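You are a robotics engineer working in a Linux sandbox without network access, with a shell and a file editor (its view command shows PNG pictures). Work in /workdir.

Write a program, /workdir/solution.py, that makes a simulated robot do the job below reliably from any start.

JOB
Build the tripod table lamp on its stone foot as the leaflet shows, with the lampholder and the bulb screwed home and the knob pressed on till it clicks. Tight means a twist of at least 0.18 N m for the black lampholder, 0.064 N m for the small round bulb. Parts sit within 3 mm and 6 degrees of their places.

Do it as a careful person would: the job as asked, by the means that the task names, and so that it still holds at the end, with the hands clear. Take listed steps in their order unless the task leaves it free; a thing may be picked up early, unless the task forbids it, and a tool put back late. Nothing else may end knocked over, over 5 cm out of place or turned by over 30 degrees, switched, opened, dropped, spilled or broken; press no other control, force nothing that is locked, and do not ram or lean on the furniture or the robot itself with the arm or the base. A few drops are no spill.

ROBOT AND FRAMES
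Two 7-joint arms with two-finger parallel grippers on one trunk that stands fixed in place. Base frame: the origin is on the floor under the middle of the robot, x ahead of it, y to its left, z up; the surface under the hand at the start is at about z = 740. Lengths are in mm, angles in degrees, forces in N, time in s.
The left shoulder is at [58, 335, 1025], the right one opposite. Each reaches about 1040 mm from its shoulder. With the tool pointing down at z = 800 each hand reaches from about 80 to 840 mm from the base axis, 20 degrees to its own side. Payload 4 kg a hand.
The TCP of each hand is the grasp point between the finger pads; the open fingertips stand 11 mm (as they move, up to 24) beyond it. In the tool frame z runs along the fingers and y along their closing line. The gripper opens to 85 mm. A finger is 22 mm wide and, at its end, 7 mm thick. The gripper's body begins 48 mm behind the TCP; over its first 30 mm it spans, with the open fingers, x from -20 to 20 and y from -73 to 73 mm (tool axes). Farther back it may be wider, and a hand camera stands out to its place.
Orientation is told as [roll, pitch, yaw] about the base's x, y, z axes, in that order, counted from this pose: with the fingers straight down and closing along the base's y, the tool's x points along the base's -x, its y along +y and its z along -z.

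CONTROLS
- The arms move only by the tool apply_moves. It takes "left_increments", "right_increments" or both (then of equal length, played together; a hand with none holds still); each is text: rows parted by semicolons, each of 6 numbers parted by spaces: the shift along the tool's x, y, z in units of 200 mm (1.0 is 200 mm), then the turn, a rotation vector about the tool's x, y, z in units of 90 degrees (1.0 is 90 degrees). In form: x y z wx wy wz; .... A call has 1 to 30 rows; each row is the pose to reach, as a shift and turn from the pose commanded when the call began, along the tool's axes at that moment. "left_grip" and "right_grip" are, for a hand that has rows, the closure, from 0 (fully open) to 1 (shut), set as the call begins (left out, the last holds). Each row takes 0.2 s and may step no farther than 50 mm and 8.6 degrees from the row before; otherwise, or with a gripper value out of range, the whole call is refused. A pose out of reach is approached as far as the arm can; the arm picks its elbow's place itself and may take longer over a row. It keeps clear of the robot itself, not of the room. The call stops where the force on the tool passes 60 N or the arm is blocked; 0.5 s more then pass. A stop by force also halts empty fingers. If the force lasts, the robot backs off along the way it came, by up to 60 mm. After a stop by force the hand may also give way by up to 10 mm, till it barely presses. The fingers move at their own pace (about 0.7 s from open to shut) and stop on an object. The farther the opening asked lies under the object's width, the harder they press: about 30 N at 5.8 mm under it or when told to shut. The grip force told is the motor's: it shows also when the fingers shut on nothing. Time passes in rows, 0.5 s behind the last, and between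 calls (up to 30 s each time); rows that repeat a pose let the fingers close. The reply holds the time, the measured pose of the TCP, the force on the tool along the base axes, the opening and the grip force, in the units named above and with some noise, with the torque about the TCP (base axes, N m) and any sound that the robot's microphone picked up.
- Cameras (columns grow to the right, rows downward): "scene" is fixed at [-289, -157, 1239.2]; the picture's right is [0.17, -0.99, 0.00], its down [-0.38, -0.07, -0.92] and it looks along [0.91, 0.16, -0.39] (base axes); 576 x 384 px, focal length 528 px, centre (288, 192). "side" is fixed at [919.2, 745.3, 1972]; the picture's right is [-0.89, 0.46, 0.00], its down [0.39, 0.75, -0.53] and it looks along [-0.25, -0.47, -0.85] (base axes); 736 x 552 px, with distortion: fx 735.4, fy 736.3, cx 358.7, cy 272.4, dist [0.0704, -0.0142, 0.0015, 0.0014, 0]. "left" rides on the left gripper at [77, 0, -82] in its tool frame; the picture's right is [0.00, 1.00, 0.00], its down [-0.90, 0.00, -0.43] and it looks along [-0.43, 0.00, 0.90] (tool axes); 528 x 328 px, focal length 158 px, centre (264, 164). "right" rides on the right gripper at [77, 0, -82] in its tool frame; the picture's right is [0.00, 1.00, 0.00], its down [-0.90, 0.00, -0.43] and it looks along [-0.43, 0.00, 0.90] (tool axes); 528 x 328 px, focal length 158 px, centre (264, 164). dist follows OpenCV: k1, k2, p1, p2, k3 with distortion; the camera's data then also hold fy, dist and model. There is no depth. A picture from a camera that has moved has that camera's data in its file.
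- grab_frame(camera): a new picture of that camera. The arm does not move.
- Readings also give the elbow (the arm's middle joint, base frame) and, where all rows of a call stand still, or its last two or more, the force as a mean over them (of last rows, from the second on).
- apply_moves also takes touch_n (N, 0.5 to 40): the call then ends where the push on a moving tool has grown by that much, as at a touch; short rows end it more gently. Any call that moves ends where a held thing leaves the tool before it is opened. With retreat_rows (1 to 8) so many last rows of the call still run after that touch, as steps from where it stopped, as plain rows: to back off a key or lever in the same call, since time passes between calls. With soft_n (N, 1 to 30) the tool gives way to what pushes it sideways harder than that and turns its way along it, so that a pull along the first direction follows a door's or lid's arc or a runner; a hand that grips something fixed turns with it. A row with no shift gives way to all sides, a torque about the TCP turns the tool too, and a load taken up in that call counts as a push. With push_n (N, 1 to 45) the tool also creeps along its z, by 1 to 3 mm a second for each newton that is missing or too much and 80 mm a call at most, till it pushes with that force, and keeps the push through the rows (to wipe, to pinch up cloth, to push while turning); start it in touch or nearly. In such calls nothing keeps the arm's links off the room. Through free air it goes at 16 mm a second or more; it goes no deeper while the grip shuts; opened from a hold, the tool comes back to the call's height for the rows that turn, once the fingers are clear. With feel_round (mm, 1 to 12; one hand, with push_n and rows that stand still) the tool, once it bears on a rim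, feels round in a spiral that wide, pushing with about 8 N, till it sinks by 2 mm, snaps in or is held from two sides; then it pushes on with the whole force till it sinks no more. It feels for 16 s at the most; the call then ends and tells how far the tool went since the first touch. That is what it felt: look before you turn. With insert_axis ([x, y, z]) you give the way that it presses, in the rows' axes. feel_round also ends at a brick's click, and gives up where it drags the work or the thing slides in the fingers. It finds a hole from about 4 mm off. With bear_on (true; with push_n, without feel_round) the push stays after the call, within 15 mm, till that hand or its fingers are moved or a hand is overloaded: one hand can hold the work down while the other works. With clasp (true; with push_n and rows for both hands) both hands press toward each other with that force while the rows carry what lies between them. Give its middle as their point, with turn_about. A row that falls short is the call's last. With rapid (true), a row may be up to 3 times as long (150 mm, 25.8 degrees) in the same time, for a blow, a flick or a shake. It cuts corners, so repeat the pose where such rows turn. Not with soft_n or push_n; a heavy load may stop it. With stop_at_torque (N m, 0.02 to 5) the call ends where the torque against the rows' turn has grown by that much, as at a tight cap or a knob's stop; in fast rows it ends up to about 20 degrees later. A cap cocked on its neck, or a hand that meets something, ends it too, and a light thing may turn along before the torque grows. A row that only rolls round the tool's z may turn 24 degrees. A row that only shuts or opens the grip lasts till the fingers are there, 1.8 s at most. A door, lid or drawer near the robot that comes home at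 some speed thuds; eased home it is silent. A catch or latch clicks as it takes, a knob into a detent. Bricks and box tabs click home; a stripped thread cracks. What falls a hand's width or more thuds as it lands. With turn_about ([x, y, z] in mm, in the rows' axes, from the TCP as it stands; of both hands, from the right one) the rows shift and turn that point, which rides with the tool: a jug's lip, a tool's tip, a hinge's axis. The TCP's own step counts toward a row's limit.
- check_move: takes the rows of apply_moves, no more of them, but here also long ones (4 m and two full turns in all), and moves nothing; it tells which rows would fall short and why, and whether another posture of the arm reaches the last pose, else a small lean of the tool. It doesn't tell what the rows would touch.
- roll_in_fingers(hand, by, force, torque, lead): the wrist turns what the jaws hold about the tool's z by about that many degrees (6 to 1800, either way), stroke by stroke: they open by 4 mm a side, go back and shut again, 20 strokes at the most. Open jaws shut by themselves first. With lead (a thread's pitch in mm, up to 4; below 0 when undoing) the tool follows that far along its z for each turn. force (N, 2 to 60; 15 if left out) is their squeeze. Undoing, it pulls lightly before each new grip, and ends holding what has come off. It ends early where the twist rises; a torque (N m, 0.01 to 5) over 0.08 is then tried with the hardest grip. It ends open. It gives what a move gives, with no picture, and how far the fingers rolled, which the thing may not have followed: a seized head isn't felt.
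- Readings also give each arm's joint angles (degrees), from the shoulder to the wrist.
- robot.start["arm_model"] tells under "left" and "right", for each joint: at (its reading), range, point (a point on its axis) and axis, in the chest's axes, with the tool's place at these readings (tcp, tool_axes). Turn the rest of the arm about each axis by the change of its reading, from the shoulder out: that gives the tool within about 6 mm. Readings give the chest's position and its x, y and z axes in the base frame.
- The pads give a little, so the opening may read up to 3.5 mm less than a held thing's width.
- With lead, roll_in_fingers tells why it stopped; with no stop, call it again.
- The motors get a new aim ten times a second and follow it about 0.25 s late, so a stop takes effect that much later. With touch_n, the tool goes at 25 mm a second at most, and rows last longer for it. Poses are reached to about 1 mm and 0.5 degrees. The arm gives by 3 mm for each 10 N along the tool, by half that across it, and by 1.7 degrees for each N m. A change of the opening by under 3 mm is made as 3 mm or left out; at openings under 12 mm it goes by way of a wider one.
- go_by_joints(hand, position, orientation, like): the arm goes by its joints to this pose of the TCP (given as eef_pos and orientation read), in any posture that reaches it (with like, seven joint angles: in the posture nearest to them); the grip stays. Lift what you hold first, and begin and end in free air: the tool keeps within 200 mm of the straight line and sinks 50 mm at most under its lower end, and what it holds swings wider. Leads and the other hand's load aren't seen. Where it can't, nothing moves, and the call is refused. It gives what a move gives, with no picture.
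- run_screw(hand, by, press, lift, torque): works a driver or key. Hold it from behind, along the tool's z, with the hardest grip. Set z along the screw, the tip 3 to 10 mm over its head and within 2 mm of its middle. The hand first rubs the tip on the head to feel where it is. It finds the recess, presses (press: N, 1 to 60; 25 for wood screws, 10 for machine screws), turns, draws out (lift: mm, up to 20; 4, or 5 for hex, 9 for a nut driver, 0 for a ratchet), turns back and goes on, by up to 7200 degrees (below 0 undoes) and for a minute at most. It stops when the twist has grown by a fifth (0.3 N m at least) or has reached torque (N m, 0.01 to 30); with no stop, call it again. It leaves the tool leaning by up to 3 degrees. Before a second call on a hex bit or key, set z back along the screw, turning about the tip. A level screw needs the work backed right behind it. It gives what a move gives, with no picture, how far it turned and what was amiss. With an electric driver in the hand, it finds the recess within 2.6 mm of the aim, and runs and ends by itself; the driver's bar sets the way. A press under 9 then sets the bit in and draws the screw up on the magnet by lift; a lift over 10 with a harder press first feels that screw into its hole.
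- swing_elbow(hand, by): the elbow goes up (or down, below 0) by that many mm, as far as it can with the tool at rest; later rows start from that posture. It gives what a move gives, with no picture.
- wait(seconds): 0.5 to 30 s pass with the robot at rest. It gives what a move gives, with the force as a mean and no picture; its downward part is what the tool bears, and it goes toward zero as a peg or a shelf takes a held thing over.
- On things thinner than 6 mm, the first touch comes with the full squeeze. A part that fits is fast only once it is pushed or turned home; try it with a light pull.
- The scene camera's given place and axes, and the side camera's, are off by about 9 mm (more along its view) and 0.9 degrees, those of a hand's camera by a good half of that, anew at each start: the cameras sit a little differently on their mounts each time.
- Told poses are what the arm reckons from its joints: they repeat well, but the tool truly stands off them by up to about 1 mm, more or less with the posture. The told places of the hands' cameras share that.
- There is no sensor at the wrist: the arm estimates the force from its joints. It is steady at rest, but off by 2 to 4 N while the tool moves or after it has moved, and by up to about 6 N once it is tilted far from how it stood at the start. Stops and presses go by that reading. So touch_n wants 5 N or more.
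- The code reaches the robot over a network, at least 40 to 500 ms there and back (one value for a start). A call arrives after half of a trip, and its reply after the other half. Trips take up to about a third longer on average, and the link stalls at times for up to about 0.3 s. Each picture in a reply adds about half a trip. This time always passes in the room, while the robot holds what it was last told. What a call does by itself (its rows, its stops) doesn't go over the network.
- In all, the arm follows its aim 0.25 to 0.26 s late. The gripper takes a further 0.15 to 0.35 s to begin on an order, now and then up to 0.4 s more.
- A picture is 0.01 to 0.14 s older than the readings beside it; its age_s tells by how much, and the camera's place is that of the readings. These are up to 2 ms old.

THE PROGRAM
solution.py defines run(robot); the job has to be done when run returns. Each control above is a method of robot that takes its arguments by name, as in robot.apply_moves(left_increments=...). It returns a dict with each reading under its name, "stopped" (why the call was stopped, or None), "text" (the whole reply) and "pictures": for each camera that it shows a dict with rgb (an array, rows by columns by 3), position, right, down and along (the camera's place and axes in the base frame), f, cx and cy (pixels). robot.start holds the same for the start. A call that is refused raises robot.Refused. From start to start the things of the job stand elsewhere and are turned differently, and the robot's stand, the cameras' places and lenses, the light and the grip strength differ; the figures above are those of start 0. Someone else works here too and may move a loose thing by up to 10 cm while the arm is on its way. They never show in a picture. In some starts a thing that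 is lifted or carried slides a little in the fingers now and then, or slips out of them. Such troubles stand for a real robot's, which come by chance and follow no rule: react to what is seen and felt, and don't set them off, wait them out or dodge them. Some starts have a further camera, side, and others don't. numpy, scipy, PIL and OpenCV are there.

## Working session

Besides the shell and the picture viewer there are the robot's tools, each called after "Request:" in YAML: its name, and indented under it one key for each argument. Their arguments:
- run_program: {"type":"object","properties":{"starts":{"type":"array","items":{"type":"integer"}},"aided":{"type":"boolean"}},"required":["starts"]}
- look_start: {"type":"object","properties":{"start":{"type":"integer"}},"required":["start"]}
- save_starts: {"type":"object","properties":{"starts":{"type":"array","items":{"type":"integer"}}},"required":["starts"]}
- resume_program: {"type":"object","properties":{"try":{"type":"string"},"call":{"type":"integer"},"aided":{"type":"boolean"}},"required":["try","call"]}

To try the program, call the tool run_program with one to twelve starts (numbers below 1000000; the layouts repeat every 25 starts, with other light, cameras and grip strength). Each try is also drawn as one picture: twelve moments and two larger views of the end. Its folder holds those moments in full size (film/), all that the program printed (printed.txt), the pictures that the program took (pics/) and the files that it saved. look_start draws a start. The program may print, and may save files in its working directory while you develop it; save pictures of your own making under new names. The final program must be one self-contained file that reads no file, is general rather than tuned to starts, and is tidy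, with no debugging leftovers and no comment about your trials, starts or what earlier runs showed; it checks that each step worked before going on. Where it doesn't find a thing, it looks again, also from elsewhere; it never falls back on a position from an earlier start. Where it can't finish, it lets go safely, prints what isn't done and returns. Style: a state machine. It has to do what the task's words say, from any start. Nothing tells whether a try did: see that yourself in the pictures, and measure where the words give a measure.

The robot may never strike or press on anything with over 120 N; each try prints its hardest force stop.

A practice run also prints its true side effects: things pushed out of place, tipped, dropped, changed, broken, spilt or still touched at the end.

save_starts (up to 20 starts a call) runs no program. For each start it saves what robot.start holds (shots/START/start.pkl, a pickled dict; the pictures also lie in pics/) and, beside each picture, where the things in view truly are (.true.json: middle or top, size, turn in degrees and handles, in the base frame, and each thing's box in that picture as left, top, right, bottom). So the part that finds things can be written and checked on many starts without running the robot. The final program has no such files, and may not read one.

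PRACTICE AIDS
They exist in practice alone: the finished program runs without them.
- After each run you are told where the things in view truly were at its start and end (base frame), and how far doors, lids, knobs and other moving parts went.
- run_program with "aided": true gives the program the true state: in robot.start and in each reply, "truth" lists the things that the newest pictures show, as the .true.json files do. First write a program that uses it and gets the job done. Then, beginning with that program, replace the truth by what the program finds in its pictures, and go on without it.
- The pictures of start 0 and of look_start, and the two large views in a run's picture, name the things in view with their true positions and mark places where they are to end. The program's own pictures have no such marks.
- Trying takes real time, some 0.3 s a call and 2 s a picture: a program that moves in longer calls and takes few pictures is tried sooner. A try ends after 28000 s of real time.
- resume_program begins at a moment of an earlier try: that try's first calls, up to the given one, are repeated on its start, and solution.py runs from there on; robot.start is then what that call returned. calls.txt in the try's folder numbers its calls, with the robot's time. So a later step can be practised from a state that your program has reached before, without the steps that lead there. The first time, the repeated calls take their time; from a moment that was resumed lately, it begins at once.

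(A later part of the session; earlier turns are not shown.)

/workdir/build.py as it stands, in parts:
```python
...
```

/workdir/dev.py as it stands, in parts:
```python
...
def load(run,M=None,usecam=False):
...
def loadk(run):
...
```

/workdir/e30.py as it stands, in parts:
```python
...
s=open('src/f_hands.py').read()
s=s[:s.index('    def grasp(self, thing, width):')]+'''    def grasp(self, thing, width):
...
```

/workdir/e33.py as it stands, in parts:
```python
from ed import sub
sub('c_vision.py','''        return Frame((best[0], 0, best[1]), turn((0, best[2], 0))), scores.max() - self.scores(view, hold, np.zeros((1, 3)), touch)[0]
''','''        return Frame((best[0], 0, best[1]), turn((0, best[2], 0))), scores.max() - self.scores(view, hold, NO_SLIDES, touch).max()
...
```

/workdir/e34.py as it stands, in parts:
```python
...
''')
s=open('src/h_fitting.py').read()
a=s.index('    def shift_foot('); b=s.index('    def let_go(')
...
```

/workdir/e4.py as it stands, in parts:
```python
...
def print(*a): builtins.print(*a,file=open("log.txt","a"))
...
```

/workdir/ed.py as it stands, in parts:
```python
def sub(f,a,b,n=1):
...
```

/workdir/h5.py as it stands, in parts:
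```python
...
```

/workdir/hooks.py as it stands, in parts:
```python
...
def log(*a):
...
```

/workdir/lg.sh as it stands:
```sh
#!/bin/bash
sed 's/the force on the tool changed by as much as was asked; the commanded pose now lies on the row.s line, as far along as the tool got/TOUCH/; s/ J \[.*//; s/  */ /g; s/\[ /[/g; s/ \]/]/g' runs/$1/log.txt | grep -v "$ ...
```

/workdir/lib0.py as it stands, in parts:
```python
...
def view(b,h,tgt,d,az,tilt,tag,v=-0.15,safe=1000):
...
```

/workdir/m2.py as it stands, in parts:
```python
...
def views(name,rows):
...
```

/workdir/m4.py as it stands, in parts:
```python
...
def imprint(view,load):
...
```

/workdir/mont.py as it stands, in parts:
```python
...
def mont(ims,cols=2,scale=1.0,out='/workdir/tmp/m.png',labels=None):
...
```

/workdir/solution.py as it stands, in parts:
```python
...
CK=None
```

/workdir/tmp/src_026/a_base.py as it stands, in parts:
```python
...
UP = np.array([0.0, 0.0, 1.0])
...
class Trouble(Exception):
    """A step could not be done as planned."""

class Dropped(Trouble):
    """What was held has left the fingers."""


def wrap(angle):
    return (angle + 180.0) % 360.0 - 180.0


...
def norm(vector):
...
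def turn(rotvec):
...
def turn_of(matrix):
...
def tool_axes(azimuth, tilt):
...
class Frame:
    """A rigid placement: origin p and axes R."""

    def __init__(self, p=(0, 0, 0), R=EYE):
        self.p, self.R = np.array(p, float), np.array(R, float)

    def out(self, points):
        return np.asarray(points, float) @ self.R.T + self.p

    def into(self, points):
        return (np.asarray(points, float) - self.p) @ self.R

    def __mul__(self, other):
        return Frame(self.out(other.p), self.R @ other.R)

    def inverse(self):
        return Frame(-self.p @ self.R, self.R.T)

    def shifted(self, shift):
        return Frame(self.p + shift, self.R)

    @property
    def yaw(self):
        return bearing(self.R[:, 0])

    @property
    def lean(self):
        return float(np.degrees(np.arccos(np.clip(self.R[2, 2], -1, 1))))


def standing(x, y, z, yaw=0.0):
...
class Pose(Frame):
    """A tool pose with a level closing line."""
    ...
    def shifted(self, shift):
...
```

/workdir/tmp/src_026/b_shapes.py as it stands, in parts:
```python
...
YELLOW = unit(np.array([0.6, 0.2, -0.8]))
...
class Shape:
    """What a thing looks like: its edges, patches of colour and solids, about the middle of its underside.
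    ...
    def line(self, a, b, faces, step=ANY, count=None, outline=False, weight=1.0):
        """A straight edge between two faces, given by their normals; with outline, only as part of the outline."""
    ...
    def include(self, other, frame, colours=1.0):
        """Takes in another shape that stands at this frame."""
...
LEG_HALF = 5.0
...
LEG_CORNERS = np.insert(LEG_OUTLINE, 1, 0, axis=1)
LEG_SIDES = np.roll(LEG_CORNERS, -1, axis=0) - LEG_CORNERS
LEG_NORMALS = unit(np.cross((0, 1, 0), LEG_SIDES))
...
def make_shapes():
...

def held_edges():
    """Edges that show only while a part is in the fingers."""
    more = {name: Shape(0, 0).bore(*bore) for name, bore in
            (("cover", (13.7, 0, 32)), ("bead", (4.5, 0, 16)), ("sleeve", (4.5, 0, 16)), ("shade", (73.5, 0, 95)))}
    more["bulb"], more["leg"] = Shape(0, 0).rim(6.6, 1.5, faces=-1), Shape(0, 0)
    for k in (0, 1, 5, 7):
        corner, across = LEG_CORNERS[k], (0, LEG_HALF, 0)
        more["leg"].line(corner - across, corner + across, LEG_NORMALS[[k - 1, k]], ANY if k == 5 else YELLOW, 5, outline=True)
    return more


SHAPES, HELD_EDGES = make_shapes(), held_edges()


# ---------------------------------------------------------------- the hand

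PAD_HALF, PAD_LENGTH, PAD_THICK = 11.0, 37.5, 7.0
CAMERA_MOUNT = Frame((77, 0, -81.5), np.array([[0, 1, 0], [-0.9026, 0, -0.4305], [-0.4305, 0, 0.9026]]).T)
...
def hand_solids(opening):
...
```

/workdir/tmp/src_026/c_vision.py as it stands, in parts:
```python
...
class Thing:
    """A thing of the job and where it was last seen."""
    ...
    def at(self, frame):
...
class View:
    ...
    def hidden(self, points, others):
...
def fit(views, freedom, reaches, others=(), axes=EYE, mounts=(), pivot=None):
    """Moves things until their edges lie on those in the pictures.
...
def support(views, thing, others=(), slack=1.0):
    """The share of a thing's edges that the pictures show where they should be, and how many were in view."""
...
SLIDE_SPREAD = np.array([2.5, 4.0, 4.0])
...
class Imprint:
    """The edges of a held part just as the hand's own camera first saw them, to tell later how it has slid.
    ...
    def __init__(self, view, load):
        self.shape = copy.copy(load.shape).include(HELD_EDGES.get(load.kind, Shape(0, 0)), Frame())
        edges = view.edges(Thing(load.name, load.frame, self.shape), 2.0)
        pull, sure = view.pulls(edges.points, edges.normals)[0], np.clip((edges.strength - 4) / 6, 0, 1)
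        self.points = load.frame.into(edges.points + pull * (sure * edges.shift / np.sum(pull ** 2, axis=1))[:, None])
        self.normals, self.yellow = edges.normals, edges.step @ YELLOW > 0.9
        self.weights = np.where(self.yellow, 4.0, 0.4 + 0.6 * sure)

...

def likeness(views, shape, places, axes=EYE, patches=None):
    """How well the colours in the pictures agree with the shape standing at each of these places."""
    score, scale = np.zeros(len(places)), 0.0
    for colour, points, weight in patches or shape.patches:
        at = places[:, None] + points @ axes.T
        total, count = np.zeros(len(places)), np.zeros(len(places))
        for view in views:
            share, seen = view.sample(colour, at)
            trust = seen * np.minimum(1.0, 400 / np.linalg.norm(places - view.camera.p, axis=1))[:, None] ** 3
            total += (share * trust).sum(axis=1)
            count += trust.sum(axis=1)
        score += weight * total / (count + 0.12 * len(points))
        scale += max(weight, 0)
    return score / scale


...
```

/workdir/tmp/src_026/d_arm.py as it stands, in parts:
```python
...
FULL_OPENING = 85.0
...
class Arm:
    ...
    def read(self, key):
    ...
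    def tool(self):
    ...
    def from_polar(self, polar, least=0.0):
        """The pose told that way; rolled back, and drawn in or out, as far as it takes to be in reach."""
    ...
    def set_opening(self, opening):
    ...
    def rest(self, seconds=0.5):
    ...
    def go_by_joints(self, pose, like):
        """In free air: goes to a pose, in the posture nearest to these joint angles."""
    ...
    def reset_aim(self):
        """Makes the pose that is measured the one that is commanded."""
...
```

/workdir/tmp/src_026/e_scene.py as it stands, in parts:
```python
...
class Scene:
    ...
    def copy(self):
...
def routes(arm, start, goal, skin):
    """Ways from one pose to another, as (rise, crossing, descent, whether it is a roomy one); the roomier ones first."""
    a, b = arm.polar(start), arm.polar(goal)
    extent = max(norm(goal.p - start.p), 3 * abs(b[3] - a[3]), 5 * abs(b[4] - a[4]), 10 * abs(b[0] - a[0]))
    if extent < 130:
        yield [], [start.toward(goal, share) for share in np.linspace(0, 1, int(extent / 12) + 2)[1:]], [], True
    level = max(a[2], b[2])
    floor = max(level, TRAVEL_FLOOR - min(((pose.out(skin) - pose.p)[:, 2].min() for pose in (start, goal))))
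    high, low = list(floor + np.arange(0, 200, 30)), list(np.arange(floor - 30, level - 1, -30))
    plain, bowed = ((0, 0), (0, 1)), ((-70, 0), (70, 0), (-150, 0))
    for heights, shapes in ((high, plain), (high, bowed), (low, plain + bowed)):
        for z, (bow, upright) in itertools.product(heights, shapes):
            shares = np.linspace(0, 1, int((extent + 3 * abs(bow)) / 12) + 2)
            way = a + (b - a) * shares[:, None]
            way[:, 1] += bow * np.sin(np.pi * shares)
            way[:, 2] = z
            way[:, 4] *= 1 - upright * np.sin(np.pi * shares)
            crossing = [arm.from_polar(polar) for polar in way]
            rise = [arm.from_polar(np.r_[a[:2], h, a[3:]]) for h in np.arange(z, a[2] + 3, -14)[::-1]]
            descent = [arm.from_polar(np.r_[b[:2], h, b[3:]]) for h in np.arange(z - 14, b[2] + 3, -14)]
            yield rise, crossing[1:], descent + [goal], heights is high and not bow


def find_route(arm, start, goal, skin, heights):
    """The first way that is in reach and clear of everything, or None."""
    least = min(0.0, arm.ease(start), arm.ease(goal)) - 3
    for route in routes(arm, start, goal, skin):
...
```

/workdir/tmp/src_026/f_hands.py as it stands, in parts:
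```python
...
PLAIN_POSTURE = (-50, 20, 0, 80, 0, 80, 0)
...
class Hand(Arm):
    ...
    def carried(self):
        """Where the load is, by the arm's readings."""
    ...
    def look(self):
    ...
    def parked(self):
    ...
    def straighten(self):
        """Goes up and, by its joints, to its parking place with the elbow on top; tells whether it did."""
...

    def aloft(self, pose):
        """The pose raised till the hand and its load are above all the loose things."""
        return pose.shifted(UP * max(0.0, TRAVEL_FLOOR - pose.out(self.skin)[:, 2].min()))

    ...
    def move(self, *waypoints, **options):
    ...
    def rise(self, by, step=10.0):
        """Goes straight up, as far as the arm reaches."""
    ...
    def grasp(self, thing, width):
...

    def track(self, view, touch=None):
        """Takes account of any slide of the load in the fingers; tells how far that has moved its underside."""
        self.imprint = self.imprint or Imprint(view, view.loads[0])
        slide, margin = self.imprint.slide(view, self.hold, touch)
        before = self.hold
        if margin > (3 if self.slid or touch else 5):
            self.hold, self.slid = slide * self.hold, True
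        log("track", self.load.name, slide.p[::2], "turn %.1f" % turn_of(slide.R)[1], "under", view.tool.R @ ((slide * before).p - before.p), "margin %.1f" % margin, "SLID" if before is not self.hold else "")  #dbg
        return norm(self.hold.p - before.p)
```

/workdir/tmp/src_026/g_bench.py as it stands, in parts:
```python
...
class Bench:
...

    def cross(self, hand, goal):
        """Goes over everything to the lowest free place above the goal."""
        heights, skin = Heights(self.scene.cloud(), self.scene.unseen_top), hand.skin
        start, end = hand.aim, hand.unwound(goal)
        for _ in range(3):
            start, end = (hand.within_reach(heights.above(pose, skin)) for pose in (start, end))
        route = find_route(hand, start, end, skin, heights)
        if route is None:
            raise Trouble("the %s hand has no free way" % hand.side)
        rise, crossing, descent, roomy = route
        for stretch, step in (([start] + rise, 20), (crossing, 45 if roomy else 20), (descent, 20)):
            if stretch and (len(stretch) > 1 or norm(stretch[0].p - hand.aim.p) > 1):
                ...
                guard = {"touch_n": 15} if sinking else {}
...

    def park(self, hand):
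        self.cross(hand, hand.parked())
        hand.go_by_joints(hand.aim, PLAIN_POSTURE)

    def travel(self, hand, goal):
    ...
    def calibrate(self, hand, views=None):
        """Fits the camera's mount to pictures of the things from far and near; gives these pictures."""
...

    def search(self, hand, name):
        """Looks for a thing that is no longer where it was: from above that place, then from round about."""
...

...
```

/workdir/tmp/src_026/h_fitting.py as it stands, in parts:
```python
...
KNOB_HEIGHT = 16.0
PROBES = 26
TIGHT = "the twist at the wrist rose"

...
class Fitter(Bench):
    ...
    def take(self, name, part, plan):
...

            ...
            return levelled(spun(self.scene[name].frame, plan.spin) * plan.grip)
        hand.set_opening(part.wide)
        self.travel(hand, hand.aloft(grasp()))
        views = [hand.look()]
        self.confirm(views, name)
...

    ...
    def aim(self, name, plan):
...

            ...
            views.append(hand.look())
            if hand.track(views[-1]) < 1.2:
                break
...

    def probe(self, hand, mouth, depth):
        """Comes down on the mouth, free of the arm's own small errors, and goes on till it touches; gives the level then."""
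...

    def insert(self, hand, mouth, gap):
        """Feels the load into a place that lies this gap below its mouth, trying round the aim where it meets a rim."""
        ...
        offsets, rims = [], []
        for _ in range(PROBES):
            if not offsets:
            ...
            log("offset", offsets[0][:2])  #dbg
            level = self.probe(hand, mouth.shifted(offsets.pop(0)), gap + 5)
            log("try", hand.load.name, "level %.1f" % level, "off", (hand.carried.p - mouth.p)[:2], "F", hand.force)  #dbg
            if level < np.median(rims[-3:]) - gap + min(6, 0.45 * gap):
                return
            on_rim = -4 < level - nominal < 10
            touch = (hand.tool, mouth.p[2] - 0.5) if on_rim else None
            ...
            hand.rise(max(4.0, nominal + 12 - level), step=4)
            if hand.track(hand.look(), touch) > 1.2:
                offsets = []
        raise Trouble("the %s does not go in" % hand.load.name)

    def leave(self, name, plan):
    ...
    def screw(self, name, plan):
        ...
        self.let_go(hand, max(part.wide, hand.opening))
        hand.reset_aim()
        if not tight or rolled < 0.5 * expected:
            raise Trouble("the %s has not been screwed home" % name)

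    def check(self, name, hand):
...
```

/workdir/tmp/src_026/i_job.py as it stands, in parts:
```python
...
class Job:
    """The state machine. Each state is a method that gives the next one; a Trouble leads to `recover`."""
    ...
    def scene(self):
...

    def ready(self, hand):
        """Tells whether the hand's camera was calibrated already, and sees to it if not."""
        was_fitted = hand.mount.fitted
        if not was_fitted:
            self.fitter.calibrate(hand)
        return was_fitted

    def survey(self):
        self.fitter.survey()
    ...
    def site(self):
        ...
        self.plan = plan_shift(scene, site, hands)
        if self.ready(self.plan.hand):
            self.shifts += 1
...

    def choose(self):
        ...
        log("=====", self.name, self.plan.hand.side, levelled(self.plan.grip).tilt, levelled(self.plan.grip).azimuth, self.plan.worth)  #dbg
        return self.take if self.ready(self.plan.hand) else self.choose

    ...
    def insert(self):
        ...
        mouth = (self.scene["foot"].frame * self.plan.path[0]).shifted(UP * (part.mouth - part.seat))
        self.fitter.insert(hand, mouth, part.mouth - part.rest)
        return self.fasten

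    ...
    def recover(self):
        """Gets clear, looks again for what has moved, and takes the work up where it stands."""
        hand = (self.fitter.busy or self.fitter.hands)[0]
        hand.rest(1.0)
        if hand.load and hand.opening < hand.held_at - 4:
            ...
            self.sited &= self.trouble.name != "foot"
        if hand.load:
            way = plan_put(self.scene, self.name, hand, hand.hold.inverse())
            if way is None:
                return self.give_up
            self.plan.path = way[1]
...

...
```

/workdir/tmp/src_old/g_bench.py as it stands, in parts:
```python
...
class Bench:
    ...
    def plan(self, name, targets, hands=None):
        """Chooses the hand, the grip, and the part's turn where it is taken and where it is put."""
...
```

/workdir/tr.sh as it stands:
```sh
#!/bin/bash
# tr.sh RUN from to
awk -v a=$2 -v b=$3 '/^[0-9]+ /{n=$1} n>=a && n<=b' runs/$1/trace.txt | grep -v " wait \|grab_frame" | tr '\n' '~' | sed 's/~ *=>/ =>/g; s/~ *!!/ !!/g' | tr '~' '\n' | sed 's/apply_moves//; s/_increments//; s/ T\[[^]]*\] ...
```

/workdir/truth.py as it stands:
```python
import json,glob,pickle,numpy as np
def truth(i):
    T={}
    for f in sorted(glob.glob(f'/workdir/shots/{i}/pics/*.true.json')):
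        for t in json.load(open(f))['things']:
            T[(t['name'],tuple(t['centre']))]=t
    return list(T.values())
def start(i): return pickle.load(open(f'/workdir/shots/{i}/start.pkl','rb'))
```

```bash
cd /workdir; cat k1.py | head -30; cat dry3.py; cat mock.py; ls runs/026_start143/*.pkl | head -30; ./tr.sh 026_start143 222 245 250
```

```text
from dev import *
def scene_of(ck):
    d=pickle.load(open(ck,'rb')); S=Scene()
    for k,f in d['things'].items(): S.place(k,unfr(f))
    S.riders={k:(b,unfr(f)) for k,(b,f) in d['riders'].items()}
    return S
def scenes(run):
    out={}
    for f in sorted(glob.glob(run+'/ck_*_choose_*.pkl')): out.setdefault(f.split('_')[-1][:-4],scene_of(f))
    return out
if __name__=='__main__':
  for run in sys.argv[1:]:
    W=loadk(run); SS=scenes(run); raw=pickle.load(open(run+'/shots.pkl','rb')); last=None
    for i,v in enumerate(W):
        st,_,part=v.tag.partition(' '); part=part.replace(' ','')
        if st not in('take','aim') or v.tag==last: last=v.tag; continue
        last=v.tag
        S=SS[part].copy()
        if raw[i]['load']:
            n,p,R=raw[i]['load']; v.loads=[Thing(n,v.tool*Frame(p,R))]; S.remove(n)
        row=[]
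        for t in S.standing():
            if S.base_of(t.name)=='board' and t.name!='board':
                sh,c=support([v],t,S.standing(),1.2); lk=likeness([v],t.shape,t.frame.p[None])[0]
                row.append('%s d%d %.2f/%d c%.2f'%(t.name[:3],norm(t.frame.p-v.camera.p),sh,c,lk))
        print(run[-3:],i,v.tag.ljust(11),' | '.join(row))
from dry import *
from k1 import scene_of
for r in sys.argv[1:]:
    S=scene_of(sorted(glob.glob('runs/'+r+'/ck_*_site_*'))[0]); dry(int(r.split('start')[1])%25,S,True)
from dev import *
import copy
exec(open('/workdir/hooks.py').read())
def log(*a): print(*[('%.2f'%x if isinstance(x,float) else x) for x in a])
class Fake:
    def __init__(s,i):
        s.start=start(i); s.r=dict(s.start); s.r['stopped']=None; s.n=0
    def apply_moves(s,**k):
        s.r=dict(s.r)
        for h in('left','right'):
            if h+'_increments' in k:
                rows=np.array([[float(x) for x in r.split()] for r in k[h+'_increments'].split(';')]); s.n+=len(rows)
                f=toolof(s.r,h)*Frame(rows[-1,:3]*200,turn(rows[-1,3:]*90))
                s.r[h+'_eef_pos']=f.p; s.r[h+'_orientation']=Rotation.from_matrix(f.R@np.diag([-1.,1,-1])).as_euler('xyz',degrees=True)
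            if h+'_grip' in k: s.r[h+'_opening']=85*(1-k[h+'_grip'])
        return s.r
    def wait(s,**k): return s.r
    def grab_frame(s,camera): return s.start
    def check_move(s,**k): return {'text':'ok'}
def full_truth(i):
    T=truth(i)
    return T
import dev
dev.log=log; dev.keep=lambda *a:None
runs/026_start143/ck_043_site_knob.pkl
runs/026_start143/ck_076_site_knob.pkl
runs/026_start143/ck_104_choose_knob.pkl
runs/026_start143/ck_104_site_knob.pkl
runs/026_start143/ck_133_insert_knob.pkl
runs/026_start143/ck_145_fasten_knob.pkl
runs/026_start143/ck_155_choose_leg1.pkl
runs/026_start143/ck_179_insert_leg1.pkl
runs/026_start143/ck_185_fasten_leg1.pkl
runs/026_start143/ck_191_choose_leg2.pkl
runs/026_start143/ck_215_insert_leg2.pkl
runs/026_start143/ck_249_fasten_leg2.pkl
runs/026_start143/ck_255_choose_leg3.pkl
runs/026_start143/ck_275_recover_leg3.pkl
runs/026_start143/ck_281_recover_leg3.pkl
runs/026_start143/ck_287_recover_leg3.pkl
runs/026_start143/ck_300_insert_leg3.pkl
runs/026_start143/ck_306_fasten_leg3.pkl
runs/026_start143/ck_312_choose_collar.pkl
runs/026_start143/ck_339_insert_collar.pkl
runs/026_start143/ck_345_fasten_collar.pkl
runs/026_start143/ck_350_choose_bead.pkl
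runs/026_start143/ck_374_insert_bead.pkl
runs/026_start143/ck_380_fasten_bead.pkl
runs/026_start143/ck_385_choose_sleeve.pkl
runs/026_start143/ck_408_insert_sleeve.pkl
runs/026_start143/ck_414_fasten_sleeve.pkl
runs/026_start143/ck_420_choose_cup.pkl
runs/026_start143/ck_447_insert_cup.pkl
runs/026_start143/ck_453_fasten_cup.pkl
223 {'touch_n': 7.0, 'left': '1 rows -> [0.05 0.37 2.34 0. 0. 0.]'} => t493.9 p[619.8, 78.2, 867.6] o[-0.1, -25.1, -86.4] F[-0.3, 3.2, -2.1] op10.1 J[15 46 6 77 -35 56 -85]
224 {'touch_n': 7.0, 'left': '3 rows -> [1.36 -0.63 4.14 0. 0. 0.]'} => t495.1 p[618.9, 77.9, 864.0] o[-0.1, -25.1, -86.4] F[-0.3, 5.2, -2.9] op10.1 J[15 46 6 78 -35 55 -85]
225 {'touch_n': 7.0, 'left': '3 rows -> [1.33 0.29 3.49 0. 0. 0.]'} => t496.4 p[618.9, 78.0, 860.1] o[-0.1, -25.2, -86.5] F[-1.0, 3.5, -0.5] op10.1 J[15 46 6 78 -35 55 -85]
226 {'touch_n': 5.5, 'left': '17 rows -> [3.95 0.24 8.96 0. 0. 0.]'} => t499.1 p[619.2, 78.1, 856.2] o[-0.1, -25.0, -86.4] F[0.2, 3.9, -0.5] op10.1 J[15 46 6 78 -35 54 -84] !! stopped in row 10 (left hand): TOUCH
227 {'left': '4 rows -> [-5.52 0. -11.81 0. 0. 0.]'} => t500.6 p[619.1, 77.9, 868.5] o[-0.1, -25.0, -86.4] F[-0.9, 4.0, -3.7] op10.1 J[15 46 6 77 -35 56 -86]
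230 {'touch_n': 7.0, 'left': '1 rows -> [1.96 -0.09 0.45 0. 0. 0.]'} => t503.2 p[619.1, 77.9, 868.6] o[-0.1, -25.1, -86.5] F[-1.1, 2.8, -3.0] op10.1 J[15 46 6 77 -35 56 -85]
231 {'touch_n': 7.0, 'left': '3 rows -> [3.74 0.05 4.13 0. 0. 0.]'} => t504.4 p[619.3, 80.4, 862.8] o[-0.1, -25.1, -86.5] F[0.0, -0.4, -2.1] op10.1 J[15 46 6 78 -35 55 -85]
232 {'touch_n': 7.0, 'left': '2 rows -> [0.3 -0.3 2.65 0. 0. 0.]'} => t505.5 p[619.1, 79.1, 860.2] o[-0.2, -25.1, -86.5] F[0.5, 2.0, -3.3] op10.1 J[15 46 6 78 -35 55 -85]
233 {'touch_n': 5.5, 'left': '17 rows -> [4.6 0.11 8.81 0. 0. 0.]'} => t508.6 p[618.8, 79.1, 855.9] o[-0.1, -25.1, -86.5] F[-1.8, 3.7, -0.8] op10.1 J[15 46 5 78 -35 54 -84] !! stopped in row 12 (left hand): TOUCH
234 {'left': '4 rows -> [-5.67 0. -12.11 0. 0. 0.]'} => t510.0 p[619.1, 79.8, 869.5] o[-0.1, -25.1, -86.5] F[-1.0, 2.6, -2.4] op10.1 J[15 45 6 78 -35 56 -85]
237 {'touch_n': 7.0, 'left': '1 rows -> [-0.8 0.72 2.4 0. 0. 0.]'} => t512.4 p[619.4, 77.8, 867.1] o[-0.1, -25.1, -86.4] F[-0.7, 3.7, -1.2] op10.1 J[15 46 6 77 -35 56 -85]
238 {'touch_n': 7.0, 'left': '2 rows -> [1.92 0.61 3.33 0. 0. 0.]'} => t513.5 p[620.5, 77.9, 863.9] o[-0.1, -25.1, -86.5] F[2.1, 2.0, -2.0] op10.1 J[15 46 6 77 -35 55 -85]
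239 {'touch_n': 7.0, 'left': '3 rows -> [1.8 -0.53 3.16 0. 0. 0.]'} => t514.7 p[620.1, 77.9, 859.6] o[-0.2, -25.1, -86.5] F[-0.2, 2.4, -2.3] op10.1 J[15 46 6 78 -35 55 -85]
240 {'touch_n': 5.5, 'left': '16 rows -> [4.19 0.01 8.33 0. 0. 0.]'} => t517.4 p[620.3, 78.3, 857.0] o[-0.1, -25.1, -86.4] F[0.9, 1.1, -0.1] op10.1 J[15 47 6 78 -35 55 -84] !! stopped in row 10 (left hand): TOUCH
241 {'left': '4 rows -> [-5.2 0. -11.12 0. 0. 0.]'} => t518.9 p[619.8, 78.7, 869.5] o[-0.1, -25.1, -86.5] F[-2.3, 2.0, -4.6] op10.1 J[15 46 6 77 -35 56 -85]
244 {'touch_n': 7.0, 'left': '1 rows -> [0.24 -1.66 1.92 0. 0. 0.]'} => t521.2 p[618.3, 78.1, 867.3] o[-0.1, -25.1, -86.4] F[-1.2, 1.4, -1.9] op10.1 J[15 46 6 78 -35 56 -85]
245 {'touch_n': 7.0, 'left': '3 rows -> [1.67 0.05 3.66 0. 0. 0.]'} => t522.5 p[618.2, 77.8, 863.1] o[-0.2, -25.1, -86.4] F[-0.1, 1.0, -1.6] op10.1 J[15 46 6 78 -35 55 -85]
```

```bash
cd /workdir; cat dry.py; cat > p1.py <<'E'
from dry import *
import types
d=pickle.load(open('runs/026_start143/ck_275_recover_leg3.pkl','rb'))
R=Robot(143%25) if 'Robot' in globals() else None
E
./tr.sh 026_start143 262 298 200
```

```text
from h5 import *
import dev,types
G=dev.__dict__
class Fake2(Fake):
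    Refused=KeyError
    def apply_moves(s,**k):
        r=Fake.apply_moves(s,**k); r['stopped']=None; r['text']='snap' if k.get('touch_n',0)>30 else ''
        for h in('left','right'):
            if h+'_increments' in k:
                rows=np.array([[float(x) for x in q.split()] for q in k[h+'_increments'].split(';')])
                assert len(rows)<=30
                P=np.vstack([np.zeros(3),rows[:,:3]*200]); Rs=[EYE]+[turn(q*90) for q in rows[:,3:]]
                assert np.linalg.norm(np.diff(P,axis=0),axis=1).max()<50 and max(norm(turn_of(a.T@b)) for a,b in zip(Rs,Rs[1:]))<8.6
                s.calls=getattr(s,'calls',0)+1
                s.T=getattr(s,'T',0)+0.5+(np.maximum(0.2,np.linalg.norm(np.diff(P,axis=0),axis=1)/25).sum() if 'touch_n' in k else 0.2*len(rows))
            if k.get(h+'_grip',0)==1: r[h+'_opening']=s.width
        return r
    def roll_in_fingers(s,**k): s.r=dict(s.r,text='fingers rolled: 1500.0',stopped=TIGHT); return s.r
    def go_by_joints(s,**k): s.r=dict(s.r,stopped=None); s.r[k['hand']+'_eef_pos']=np.array(k['position']); s.r[k['hand']+'_orientation']=k['orientation']; return s.r
    def wait(s,**k): s.r['stopped']=None; return s.r
def dry(i,S,verbose=False):
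    R=Fake2(i); R.width=0; J=Job(R); B=J.fitter
    out=[]
    G['log']=(lambda *a: print(*a)) if verbose else (lambda *a: out.append(a) if a[0] in('TROUBLE',) else None)
    G['checkpoint']=lambda *a:None; G['note']=lambda *a:None; G["dropped"]=lambda *a:None
    Hand.look=lambda s:None; Hand.track=lambda s,v,t=None:0; Hand.trim=lambda s,p=0:None; Hand.measured=lambda s:s.aim if hasattr(s,'aim') else Arm.measured(s)
    g0=G.setdefault('grasp0',Hand.grasp)
    def grasp(s,t,w): R.width=w; g0(s,t,w); R.width=0
    Hand.grasp=grasp
    B.confirm=lambda *a:None; B.mind_neighbours=lambda *a:None; G['seat_camera']=lambda v:None; G['fit']=lambda *a,**k:None; G['support']=lambda *a,**k:(1.0,50); G['turn_by_shaft']=lambda *a:True
    def find(name,views,c,half):
        if name=='leaflet' and name not in S.things: B.scene.place(name,standing(1300,-500,740,180)); return True
        B.scene.place(name,S[name].frame)
        for n,f in TRAYS.get(name,{}).items(): B.scene.seat(n,name,f)
        return True
    B.find=find; G['scan']=lambda *a:[S['foot'].frame]; G['likeness']=lambda *a:np.array([1.0])
    p0=B.probe
    def probe(h,m,d): l=p0(h,m,d); return l+(8 if norm((m.p-B.scene['foot'].frame.p)[:2])>4 and h.load.name=='holder' else 0)
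    B.probe=probe
    t0=time.time(); J.run(); f=B.scene['foot'].frame; f0=S['foot'].frame
    print(i,'left',J.to_do,out,'calls',R.calls,'sim %.0fs cpu %.0fs'%(R.T,time.time()-t0),'foot moved %.0f %.0f'%(norm(f.p-f0.p),wrap(f.yaw-f0.yaw)),flush=True)
if __name__=='__main__':
    for i in eval(sys.argv[1]):
        S=full_scene(i)
        if S: dry(i,S,len(sys.argv)>2)
262 {'touch_n': 10, 'left': '4 rows -> [1.96 0. 27.2 0. 0. 0.]'} => t553.1 p[744.5, 204.3, 867.9] o[0.1, -4.0, 44.8] F[-1.5, 2.4, -3.3] op20.0 J[6 64 -23 35 24 82 116]
265 {'left': '1 rows -> [0.1 0.33 4.89 0.01 -0. 0.08]'} => t555.4 p[745.0, 204.9, 862.8] o[0.0, -4.0, 44.8] F[-1.8, 0.2, -3.1] op20.0 J[6 64 -23 35 25 81 116]
266 {'touch_n': 8, 'left': '5 rows -> [1.44 0. 19.95 0. 0. 0.]'} => t557.1 p[744.8, 204.7, 842.6] o[0.1, -4.0, 44.8] F[-0.6, 1.7, -1.4] op20.0 J[6 65 -23 37 25 78 115]
267 {'left': '1 rows -> [0. 0. 0. 0. 0. 0.]', 'left_grip': 1.0} => t558.3 p[744.9, 204.6, 843.0] o[0.1, -4.0, 44.8] F[-0.6, 1.7, -1.2] op10.1 J[6 65 -23 37 25 78 115]
269 {'left': '5 rows -> [-2.16 0. -29.92 0. 0. 0.]'} => t561.2 p[745.0, 204.5, 873.0] o[0.0, -4.0, 44.8] F[-1.7, 0.9, -3.8] op10.1 J[6 64 -23 34 24 82 116]
272 {'left': '12 rows -> [2.13 21.34 -164.26 0. 0. 0.]'} => t565.8 p[719.9, 210.8, 1037.1] o[0.1, -3.9, 44.8] F[-1.4, 2.1, -4.0] op10.1 J[10 61 -22 8 24 109 123]
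273 {'left': '16 rows -> [189.59 -28.1 -13.69 -10.5 -1.85 -109.03]'} => t569.6 p[604.3, 56.1, 1036.8] o[-0.1, -7.0, 153.9] F[0.2, 2.0, -0.2] op10.1 J[23 55 -19 22 16 111 -5]
277 {'left': '2 rows -> [-2.15 0. -17.87 0. 0. 0.]'} => t575.7 p[603.7, 57.1, 1055.4] o[0.0, -6.9, 153.8] F[-0.4, 0.8, -4.3] op10.1 J[24 57 -19 15 16 116 -3]
278 {'left': '1 rows -> [-7.94 -0.16 0.96 0. 0. 0.]'} => t576.6 p[597.3, 60.7, 1054.7] o[0.0, -6.9, 153.9] F[0.2, 0.5, -4.0] op10.1 J[23 54 -19 21 16 113 -4]
279 {'left': '1 rows -> [10.53 0.69 17.49 0.03 -0. 0.25]'} => t577.7 p[604.7, 56.7, 1036.5] o[0.0, -6.9, 153.8] F[-2.4, 2.0, -3.0] op10.1 J[23 55 -19 22 16 111 -4]
283 {'left': '2 rows -> [-2.15 0. -17.87 0. 0. 0.]'} => t583.8 p[604.7, 55.8, 1053.9] o[0.0, -7.0, 153.8] F[-0.9, 0.8, -1.5] op10.1 J[24 57 -18 14 16 117 -3]
284 {'left': '1 rows -> [-7.94 -0.13 0.96 0. 0. 0.]'} => t584.6 p[597.6, 59.6, 1054.6] o[0.0, -6.9, 153.9] F[-0.8, 2.5, -2.6] op10.1 J[23 54 -19 21 15 113 -4]
285 {'left': '1 rows -> [10.56 0.84 16.58 -0. 0. -0.]'} => t585.6 p[604.0, 55.8, 1037.0] o[0.0, -6.9, 153.8] F[1.9, 1.1, -2.7] op10.1 J[23 55 -19 22 15 111 -4]
289 {'left': '2 rows -> [-2.15 0. -17.87 0. 0. 0.]'} => t592.0 p[604.4, 55.4, 1053.5] o[0.0, -7.0, 153.8] F[-1.2, 1.2, -3.3] op10.1 J[25 57 -18 14 16 117 -3]
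290 {'left': '1 rows -> [-7.94 -0.14 0.96 0. 0. 0.]'} => t592.9 p[597.0, 59.4, 1054.3] o[0.0, -7.0, 153.8] F[-0.6, 0.2, -2.8] op10.1 J[23 54 -19 21 15 113 -4]
291 {'left': '1 rows -> [10.53 -0.4 16.99 0.01 0. 0.06]'} => t593.7 p[605.0, 55.0, 1036.4] o[0.0, -6.9, 153.8] F[-2.1, 0.8, -1.8] op10.1 J[24 55 -18 21 15 111 -4]
294 {'left': '23 rows -> [-261.68 -3.9 -150.15 0. 0. 0.]'} => t600.9 p[389.9, 166.2, 1217.1] o[0.0, -6.9, 153.9] F[0.0, -0.6, -3.8] op10.1 J[12 16 -22 58 5 114 -6]
295 {'left': '1 rows -> [0.01 -0.55 -0. -0.03 -0. -0.28]'} => t601.8 p[390.4, 166.8, 1216.7] o[0.0, -7.0, 153.8] F[-0.3, 0.0, -3.7] op10.1 J[12 16 -22 58 5 114 -5]
296 {'touch_n': 15, 'left': '30 rows -> [317.28 5.54 229.7 0. 0. 0.]'} => t618.9 p[646.5, 36.4, 951.1] o[0.0, -6.9, 153.8] F[0.1, 0.4, -1.7] op10.1 J[25 67 -17 11 16 109 -2]
297 {'touch_n': 15, 'left': '5 rows -> [22.18 0.27 67.84 0. 0. 0.]'} => t622.4 p[658.7, 29.3, 880.7] o[0.0, -7.0, 153.8] F[0.5, 1.6, -3.3] op10.1 J[24 70 -17 18 15 100 -3]
```

```bash
cd /workdir; cat ed.py; cat > e40.py <<'E'
from ed import sub
# shapes: whole shapes with the edges that show only when a part is loose
sub('b_shapes','''def held_edges():
    """Edges that show only while a part is in the fingers."""
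''','''def whole_shapes():
    """The shapes with those edges too that show only while a part is off its place."""
''')
sub('b_shapes','''ANY if k == 5 else YELLOW, 5, outline=True)
    return more


SHAPES, HELD_EDGES = make_shapes(), held_edges()
''','''ANY if k == 5 else YELLOW, 5, outline=True)
    for k, y in itertools.product((0, 6, 7), np.array([(0, -1.0, 0), (0, 1.0, 0)])):
        corner = LEG_CORNERS[k] + y * LEG_HALF
        more["leg"].line(corner, corner + LEG_SIDES[k], [LEG_NORMALS[k], y], count=4, outline=True)
    return {name: copy.copy(shape).include(more.get(name, Shape(0, 0)), Frame()) for name, shape in SHAPES.items()}


SHAPES = make_shapes()
WHOLE = whole_shapes()
''')
sub('c_vision','''        self.shape = copy.copy(load.shape).include(HELD_EDGES.get(load.kind, Shape(0, 0)), Frame())
''','''        self.shape = WHOLE[load.kind]
''')
sub('a_base','''class Dropped(Trouble):
    """What was held has left the fingers."""
''','''class Dropped(Trouble):
    """What was held has left the fingers."""


class Misfit(Trouble):
    """What is held does not sit in the fingers as it was thought to."""
''')
# routes by way of random places
sub('e_scene','''            yield rise, crossing[1:], descent + [goal], heights is high and not bow
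''','''            yield rise, crossing[1:], descent + [goal], heights is high and not bow
    for offsets in np.random.default_rng(0).uniform((-12, -130, 0, 0, 0), (12, 60, 200, 0, 0), (300, 2, 5)):
        up, down = a + offsets[0], b + offsets[1]
        yield *([arm.from_polar(polar) for polar in np.linspace(p, q, count)[1:]] for p, q, count in
                ((a, up, 16), (up, down, int(extent / 12) + 16))), [arm.from_polar(polar) for polar in np.linspace(down, b, 16)[1:-1]] + [goal], False
''')
sub('f_hands','''    def aloft(self, pose):''','''    @property
    def wound_up(self):
        return abs(self.read("joint angles")[0]) > 100 or abs(self.read("joint angles")[2]) > 90

    def aloft(self, pose):''')
sub('f_hands','''    def track(self, view, touch=None):
        """Takes account of any slide of the load in the fingers; tells how far that has moved its underside."""
        self.imprint = self.imprint or Imprint(view, view.loads[0])
        slide, margin = self.imprint.slide(view, self.hold, touch)
        before = self.hold
        if margin > (3 if self.slid or touch else 5):
            self.hold, self.slid = slide * self.hold, True
''','''    def track(self, view, others=(), touch=None):
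        """Takes account of any slide of the load in the fingers; tells how far that has moved its underside."""
        self.imprint = self.imprint or Imprint(view, view.loads[0])
        if view.hidden(self.carried.out(self.imprint.points), others).mean() > 0.35:
            log("track hidden")  #dbg
            return 0.0
        slide, margin = self.imprint.slide(view, self.hold, touch)
        before, end_on = self.hold, self.load.kind == "leg" and self.hold.R[0, 0] < 0
        if end_on and margin > 5:
            log("track end on", slide.p[::2], turn_of(slide.R)[1], margin)  #dbg
            raise Misfit("the %s has slid in the fingers" % self.load.name)
        if not end_on and margin > (3 if self.slid or touch else 5):
            self.hold, self.slid = slide * self.hold, True
''')
sub('g_bench','''        self.cross(hand, hand.parked())
        hand.go_by_joints(hand.aim, PLAIN_POSTURE)
''','''        if not (hand.wound_up and hand.straighten()):
            self.cross(hand, hand.parked())
            hand.go_by_joints(hand.aim, PLAIN_POSTURE)
''')
sub('h_fitting','''        hand.set_opening(part.wide)
        self.travel(hand, hand.aloft(grasp()))
''','''        if hand.wound_up:
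            self.park(hand)
        hand.set_opening(part.wide)
        self.travel(hand, hand.aloft(grasp()))
''')
sub('h_fitting','''            if hand.track(views[-1]) < 1.2:''','''            if hand.track(views[-1], self.scene.standing()) < 1.2:''')
sub('h_fitting','''    def insert(self, hand, mouth, gap):''','''    def insert(self, hand, mouth, gap, tries):''')
sub('h_fitting','''        for _ in range(PROBES):''','''        for _ in range(tries):''')
sub('h_fitting','''PROBES = 26
''','')
sub('h_fitting','''            if level < np.median(rims[-3:]) - gap + min(6, 0.45 * gap):
                return
''','''            if level < nominal - gap - 4.5:
                hand.rise(nominal + 12 - level, step=4)
                break
            if level < np.median(rims[-3:]) - gap + min(6, 0.45 * gap):
                return
''')
sub('h_fitting','''self.probe(hand, mouth.shifted(offsets.pop(0)), gap + 5)''','''self.probe(hand, mouth.shifted(offsets.pop(0)), gap + 6.5)''')
sub('h_fitting','''            if hand.track(hand.look(), touch) > 1.2:
                offsets = []
        raise Trouble("the %s does not go in" % hand.load.name)
''','''            if hand.track(hand.look(), self.scene.standing(), touch) > 1.2:
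                offsets = []
        raise Misfit("the %s does not go in" % hand.load.name)

    def inspect(self, hand):
        """Shows the load to the other hand's camera from both sides, to learn how it sits in the fingers."""
        other, side = self.other(hand), hand.outward
        self.ready(other)
        place = SHOWING * (1, side, 1)
        eye = place + (0, -175 * side, 35)
        self.travel(hand, Pose(place, -20 * side, 0))
        other.set_opening(FULL_OPENING)
        self.busy = [hand, other]
        self.cross(other, Pose(eye - tool_axes(90 * side, 58) @ CAMERA_MOUNT.p, 90 * side, 58))
        slides = []
        for azimuth in (-20, -160):
            hand.move(Pose(place, azimuth * side, 0))
            hand.rest()
            slides.append(slide_from_aside(other.look(), hand.tool, hand.opening, hand.load.at(hand.carried)))
            log("inspect", *slides[-1])  #dbg
        if min(share for share, _ in slides) > 0.45:
            x, z, angle = np.mean([slide for _, slide in slides], axis=0)
            hand.hold, hand.imprint, hand.slid = Frame((x, 0, z), turn((0, angle, 0))) * hand.hold, None, True
            hand.track(hand.look())
''')
sub('h_fitting','''TIGHT = ''','''SHOWING = np.array([430.0, 60.0, 1120.0])
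TIGHT = ''')
sub('c_vision','''def likeness(views''','''def slide_from_aside(view, tool, opening, load):
    """How a load has slid in another hand's fingers, by a picture from its side: (the share of its edges seen, the slide)."""
    hand = Thing("hand", tool, Shape(0, 0))
    hand.shape.solids = hand_solids(opening + 4)
    hold, found = tool.inverse() * load.frame, []
    for z, angle in itertools.product((-3, 3, 9), range(-15, 16, 3)):
        thing = Thing(load.name, tool * Frame(UP * z, turn((0, angle, 0))) * hold, WHOLE[load.kind])
        fit([view], {thing: (4, 0, 4, 0, 4, 0)}, (3, 2, 1.5), [hand], tool.R, pivot=hold.inverse().p)
        slide = tool.inverse() * thing.frame * hold.inverse()
        found.append((support([view], thing, [hand], 0.7)[0], np.r_[slide.p[::2], turn_of(slide.R)[1]]))
    return max(found, key=lambda entry: entry[0] - 0.01 * norm(entry[1] / SLIDE_SPREAD))


def likeness(views''')
sub('g_bench','''    def cross(self, hand, goal):''','''    def other(self, hand):
        return self.hands[hand is self.hands[0]]

    def cross(self, hand, goal):''')
sub('g_bench','''    def search(self, hand, name):''','''    def ready(self, hand):
        """Tells whether the hand's camera was calibrated already, and sees to it if not."""
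        was_fitted = hand.mount.fitted
        if not was_fitted:
            self.calibrate(hand)
        return was_fitted

    def search(self, hand, name):''')
sub('i_job','''    def ready(self, hand):
        """Tells whether the hand's camera was calibrated already, and sees to it if not."""
        was_fitted = hand.mount.fitted
        if not was_fitted:
            self.fitter.calibrate(hand)
        return was_fitted

''','')
sub('i_job','if self.ready(self.plan.hand):','if self.fitter.ready(self.plan.hand):')
sub('i_job','if self.ready(self.plan.hand) else','if self.fitter.ready(self.plan.hand) else')
sub('i_job','part.mouth - part.rest)','part.mouth - part.rest, 8 + 6 * self.failures)')
sub('i_job','''        hand = (self.fitter.busy or self.fitter.hands)[0]
''','''        hand = max(self.fitter.busy + self.fitter.hands, key=lambda hand: bool(hand.load))
''')
sub('i_job','''            hand.reset_aim()
            hand.rise(30)
            self.fitter.park(hand)
''','''            hand.reset_aim()
            hand.straighten()
''')
sub('i_job','''        if hand.load:
            way = plan_put''','''        if hand.load:
            if isinstance(self.trouble, Misfit) and hand.load.kind == "leg":
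                self.fitter.inspect(hand)
            way = plan_put''')
E
python3 e40.py && grep -n "patches +=\|solids +=" src/b_shapes.py; ls runs/026_start130/*leg2* runs/026_start126/*leg3* runs/026_start131/*coll*
```

```text
def sub(f,a,b,n=1):
    f='/workdir/src/'+f if '/' not in f else f
    s=open(f).read(); assert s.count(a)>=1,(f,a); open(f,'w').write(s.replace(a,b) if n==0 else s.replace(a,b,n))
runs/026_start126/ck_255_choose_leg3.pkl
runs/026_start126/ck_284_insert_leg3.pkl
runs/026_start126/ck_335_fasten_leg3.pkl
runs/026_start130/ck_197_choose_leg2.pkl
runs/026_start130/ck_228_insert_leg2.pkl
runs/026_start130/ck_410_recover_leg2.pkl
runs/026_start130/ck_421_insert_leg2.pkl
runs/026_start130/ck_539_fasten_leg2.pkl
runs/026_start131/ck_253_choose_collar.pkl
runs/026_start131/ck_256_recover_collar.pkl
runs/026_start131/ck_260_recover_collar.pkl
runs/026_start131/ck_264_recover_collar.pkl
runs/026_start131/ck_268_recover_collar.pkl
runs/026_start131/ck_272_recover_collar.pklTraceback (most recent call last):
  File "/workdir/e40.py", line 3, in <module>
    sub('b_shapes','''def held_edges():
    ~~~^^^^^^^^^^^^^^^^^^^^^^^^^^^^^^^^
        """Edges that show only while a part is in the fingers."""
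        ^^^^^^^^^^^^^^^^^^^^^^^^^^^^^^^^^^^^^^^^^^^^^^^^^^^^^^^^^^
    ''','''def whole_shapes():
    ^^^^^^^^^^^^^^^^^^^^^^^^^^
        """The shapes with those edges too that show only while a part is off its place."""
        ^^^^^^^^^^^^^^^^^^^^^^^^^^^^^^^^^^^^^^^^^^^^^^^^^^^^^^^^^^^^^^^^^^^^^^^^^^^^^^^^^^^
    ''')
    ^^^^
  File "/workdir/ed.py", line 3, in sub
    s=open(f).read(); assert s.count(a)>=1,(f,a); open(f,'w').write(s.replace(a,b) if n==0 else s.replace(a,b,n))
      ~~~~^^^
FileNotFoundError: [Errno 2] No such file or directory: '/workdir/src/b_shapes'
```

```bash
cd /workdir; sed -i "s|f='/workdir/src/'+f if '/' not in f else f|f='/workdir/src/'+f.replace('.py','')+'.py' if '/' not in f else f|" ed.py; python3 e40.py && cat > x8.py <<'E'
_chk=Job.check
def _check(s):
    nxt=_chk(s)
    if STOP_AFTER and STOP_AFTER not in s.to_do: return None
    return nxt
_check.__name__='check'; Job.check=_check
STOP_AFTER=CK and CK['plain']['to_do'][0]
E
python3 build.py x8.py runs/026_start130/ck_197_choose_leg2.pkl
```

```text
resume at call 197
2146 lines
```

Request:
resume_program:
  try: "026_start130"
  call: 197

```text
start 130: the program ran to its end; ended at 719 s after 138 calls; force stops 0; side effects: none; picture: runs/027_start130/film.png
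truly, at the start (base frame, mm): stone lamp foot middle [643.0, -138.0, 825.0], turned -167.0 degrees; oak lamp leg middle [543.0, 72.0, 804.0], turned -134.0 degrees; oak lamp leg middle [574.0, 43.0, 804.0], turned -134.0 degrees; oak lamp leg middle [604.0, 14.0, 804.0], turned -134.0 degrees; brass leg collar middle [757.0, 56.0, 748.0], turned 45.0 degrees; walnut bead middle [353.0, -58.0, 766.0], turned -126.0 degrees; brass neck sleeve middle [317.0, -106.0, 766.0], turned -126.0 degrees; brass lamp cup middle [636.0, 210.0, 746.0], turned 58.0 degrees; cream cover sleeve middle [405.0, -95.0, 774.0], turned -126.0 degrees; opal diffuser tube middle [496.0, -69.0, 786.0], turned -146.0 degrees; navy lampshade middle [524.0, -292.0, 787.0], turned -47.0 degrees; black lampholder middle [369.0, -144.0, 775.0], turned -126.0 degrees; small round bulb middle [334.0, -192.0, 779.0], turned -126.0 degrees; black dimmer knob middle [282.0, -154.0, 766.0], turned -126.0 degrees; leg rack middle [572.0, 41.0, 751.0], turned -134.0 degrees; lamp fittings board middle [343.0, -125.0, 753.0], turned -126.0 degrees
truly, at the end (base frame, mm): stone lamp foot middle [632.0, -128.0, 825.0], turned -142.0 degrees; oak lamp leg middle [602.0, -133.0, 805.0], turned -171.0 degrees; oak lamp leg middle [651.0, -152.0, 805.0], turned -52.0 degrees; oak lamp leg middle [604.0, 14.0, 804.0], turned -134.0 degrees; brass leg collar middle [757.0, 56.0, 748.0], turned 45.0 degrees; walnut bead middle [353.0, -58.0, 766.0], turned -126.0 degrees; brass neck sleeve middle [317.0, -106.0, 766.0], turned -126.0 degrees; brass lamp cup middle [636.0, 210.0, 746.0], turned 58.0 degrees; cream cover sleeve middle [405.0, -95.0, 774.0], turned -126.0 degrees; opal diffuser tube middle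 [496.0, -69.0, 786.0], turned -146.0 degrees; navy lampshade middle [524.0, -292.0, 787.0], turned -47.0 degrees; black lampholder middle [369.0, -144.0, 775.0], turned -126.0 degrees; small round bulb middle [334.0, -192.0, 779.0], turned -126.0 degrees; black dimmer knob middle [603.0, -91.0, 771.0], turned -99.0 degrees; lamp leaflet middle [908.0, -188.0, 873.0], turned -134.0 degrees; leg rack middle [572.0, 41.0, 751.0], turned -134.0 degrees
```

```bash
cd /workdir; ./lg.sh 027_start130 offset 160; python3 - <<'E'
from dev import *
W=loadk('runs/027_start130'); print([(i,v.side[0],v.tag) for i,v in enumerate(W)])
idx=[i for i,v in enumerate(W) if v.tag.startswith('recover')]
mont([W[i].rgb for i in idx],2,1.8,labels=[str(i) for i in idx])
E
```

```text
[225|0] ===== leg 2 right 25.00 180.00 -12.41
[235|1] confirm rack [0.63 -0.57 0.] 0.18 0.89 101
[235|1] confirm leg 2 [0.02 0.05 0.] 0.83 38
[239|2] confirm rack [0.27 0.1 0.] -0.05 0.85 93
[239|2] confirm leg 2 [0.05 0.04 0.] 0.90 30
[242|2] grasp leg 2 op 9.90 y -0.05
[245|3] track leg 2 [0.2 -0.3] turn 0.0 under [0.05 0.05 0.35] margin 0.2 
[251|4] confirm foot [-0.23 -0.85 0.] 0.51 0.95 157
[258|5] track end on [0.72 2.48] 6.20 8.41
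[258|5] TROUBLE the leg 2 has slid in the fingers
[276|6] inspect 0.86 [-2.75 3.27 2.37]
[282|7] inspect 0.88 [-3.08 7.34 5.88]
[283|8] track end on [0.82 4.28] 1.90 10.73
[283|8] TROUBLE the leg 2 has slid in the fingers
[307|9] inspect 0.86 [-0.84 1.71 1.83]
[313|10] inspect 0.96 [-0.63 4.63 6.11]
[315|11] track leg 2 [-0.2 0.4] turn 0.4 under [-0.43 0.16 -0.75] margin 0.0 
[327|12] confirm foot [0.35 -0.1 0.] -0.12 0.93 147
[335|13] track leg 2 [0.17 -0.25] turn 0.1 under [-0.2 0.26 0.24] margin 0.0 
[335|13] confirm foot [-0.08 -0.08 0.] -0.10 0.88 119
[341|13] try leg 2 level 23.2 off [0.44 -0.07] F [0.3 -0.9 1.3]
[344|14] track hidden
[350|14] try leg 2 level 22.8 off [0.41 -0.37] F [0.4 -0.2 1.1]
[352|15] track hidden
[358|15] try leg 2 level 23.1 off [0.77 -0.2] F [-0.1 -1.4 0.3]
[361|16] track hidden
[369|16] try leg 2 level 22.7 off [0.15 0.18] F [0.7 -1. 0.2]
[373|17] track hidden
[379|17] try leg 2 level 22.4 off [0.1 -0.24] F [0.4 -0.1 0.6]
[382|18] track hidden
[389|18] try leg 2 level 22.5 off [0.27 0.86] F [-0.6 0. 1.2]
[392|19] track hidden
[398|19] try leg 2 level 22.9 off [-0.88 -0.16] F [-0.1 -1.2 1.1]
[402|20] track leg 2 [0.1 0.17] turn 1.9 under [-2.29 2.88 -0.8] margin 0.9 
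[413|20] try leg 2 level 7.6 off [0.72 0.03] F [-1.4 0.8 -0.1]
[417|21] confirm foot [-0.44 0.61 0.] -0.25 0.91 160
[417|21] check leg 2 [-0.09 -0.43 -0.75] [-0.35 -0.31 -0.48] 0.79 25
[417|21] END ['leg 3', 'collar', 'bead', 'sleeve', 'cup', 'holder', 'cover', 'bulb', 'tube', 'shade']
[(0, 'r', 'take leg 2'), (1, 'r', 'take leg 2'), (2, 'r', 'take leg 2'), (3, 'r', 'aim leg 2'), (4, 'r', 'aim leg 2'), (5, 'l', 'recover leg 2'), (6, 'l', 'recover leg 2'), (7, 'r', 'recover leg 2'), (8, 'l', 'recover leg 2'), (9, 'l', 'recover leg 2'), (10, 'r', 'recover leg 2'), (11, 'r', 'aim leg 2'), (12, 'r', 'aim leg 2'), (13, 'r', 'insert leg 2'), (14, 'r', 'insert leg 2'), (15, 'r', 'insert leg 2'), (16, 'r', 'insert leg 2'), (17, 'r', 'insert leg 2'), (18, 'r', 'insert leg 2'), (19, 'r', 'insert leg 2'), (20, 'r', 'check leg 2')]
```

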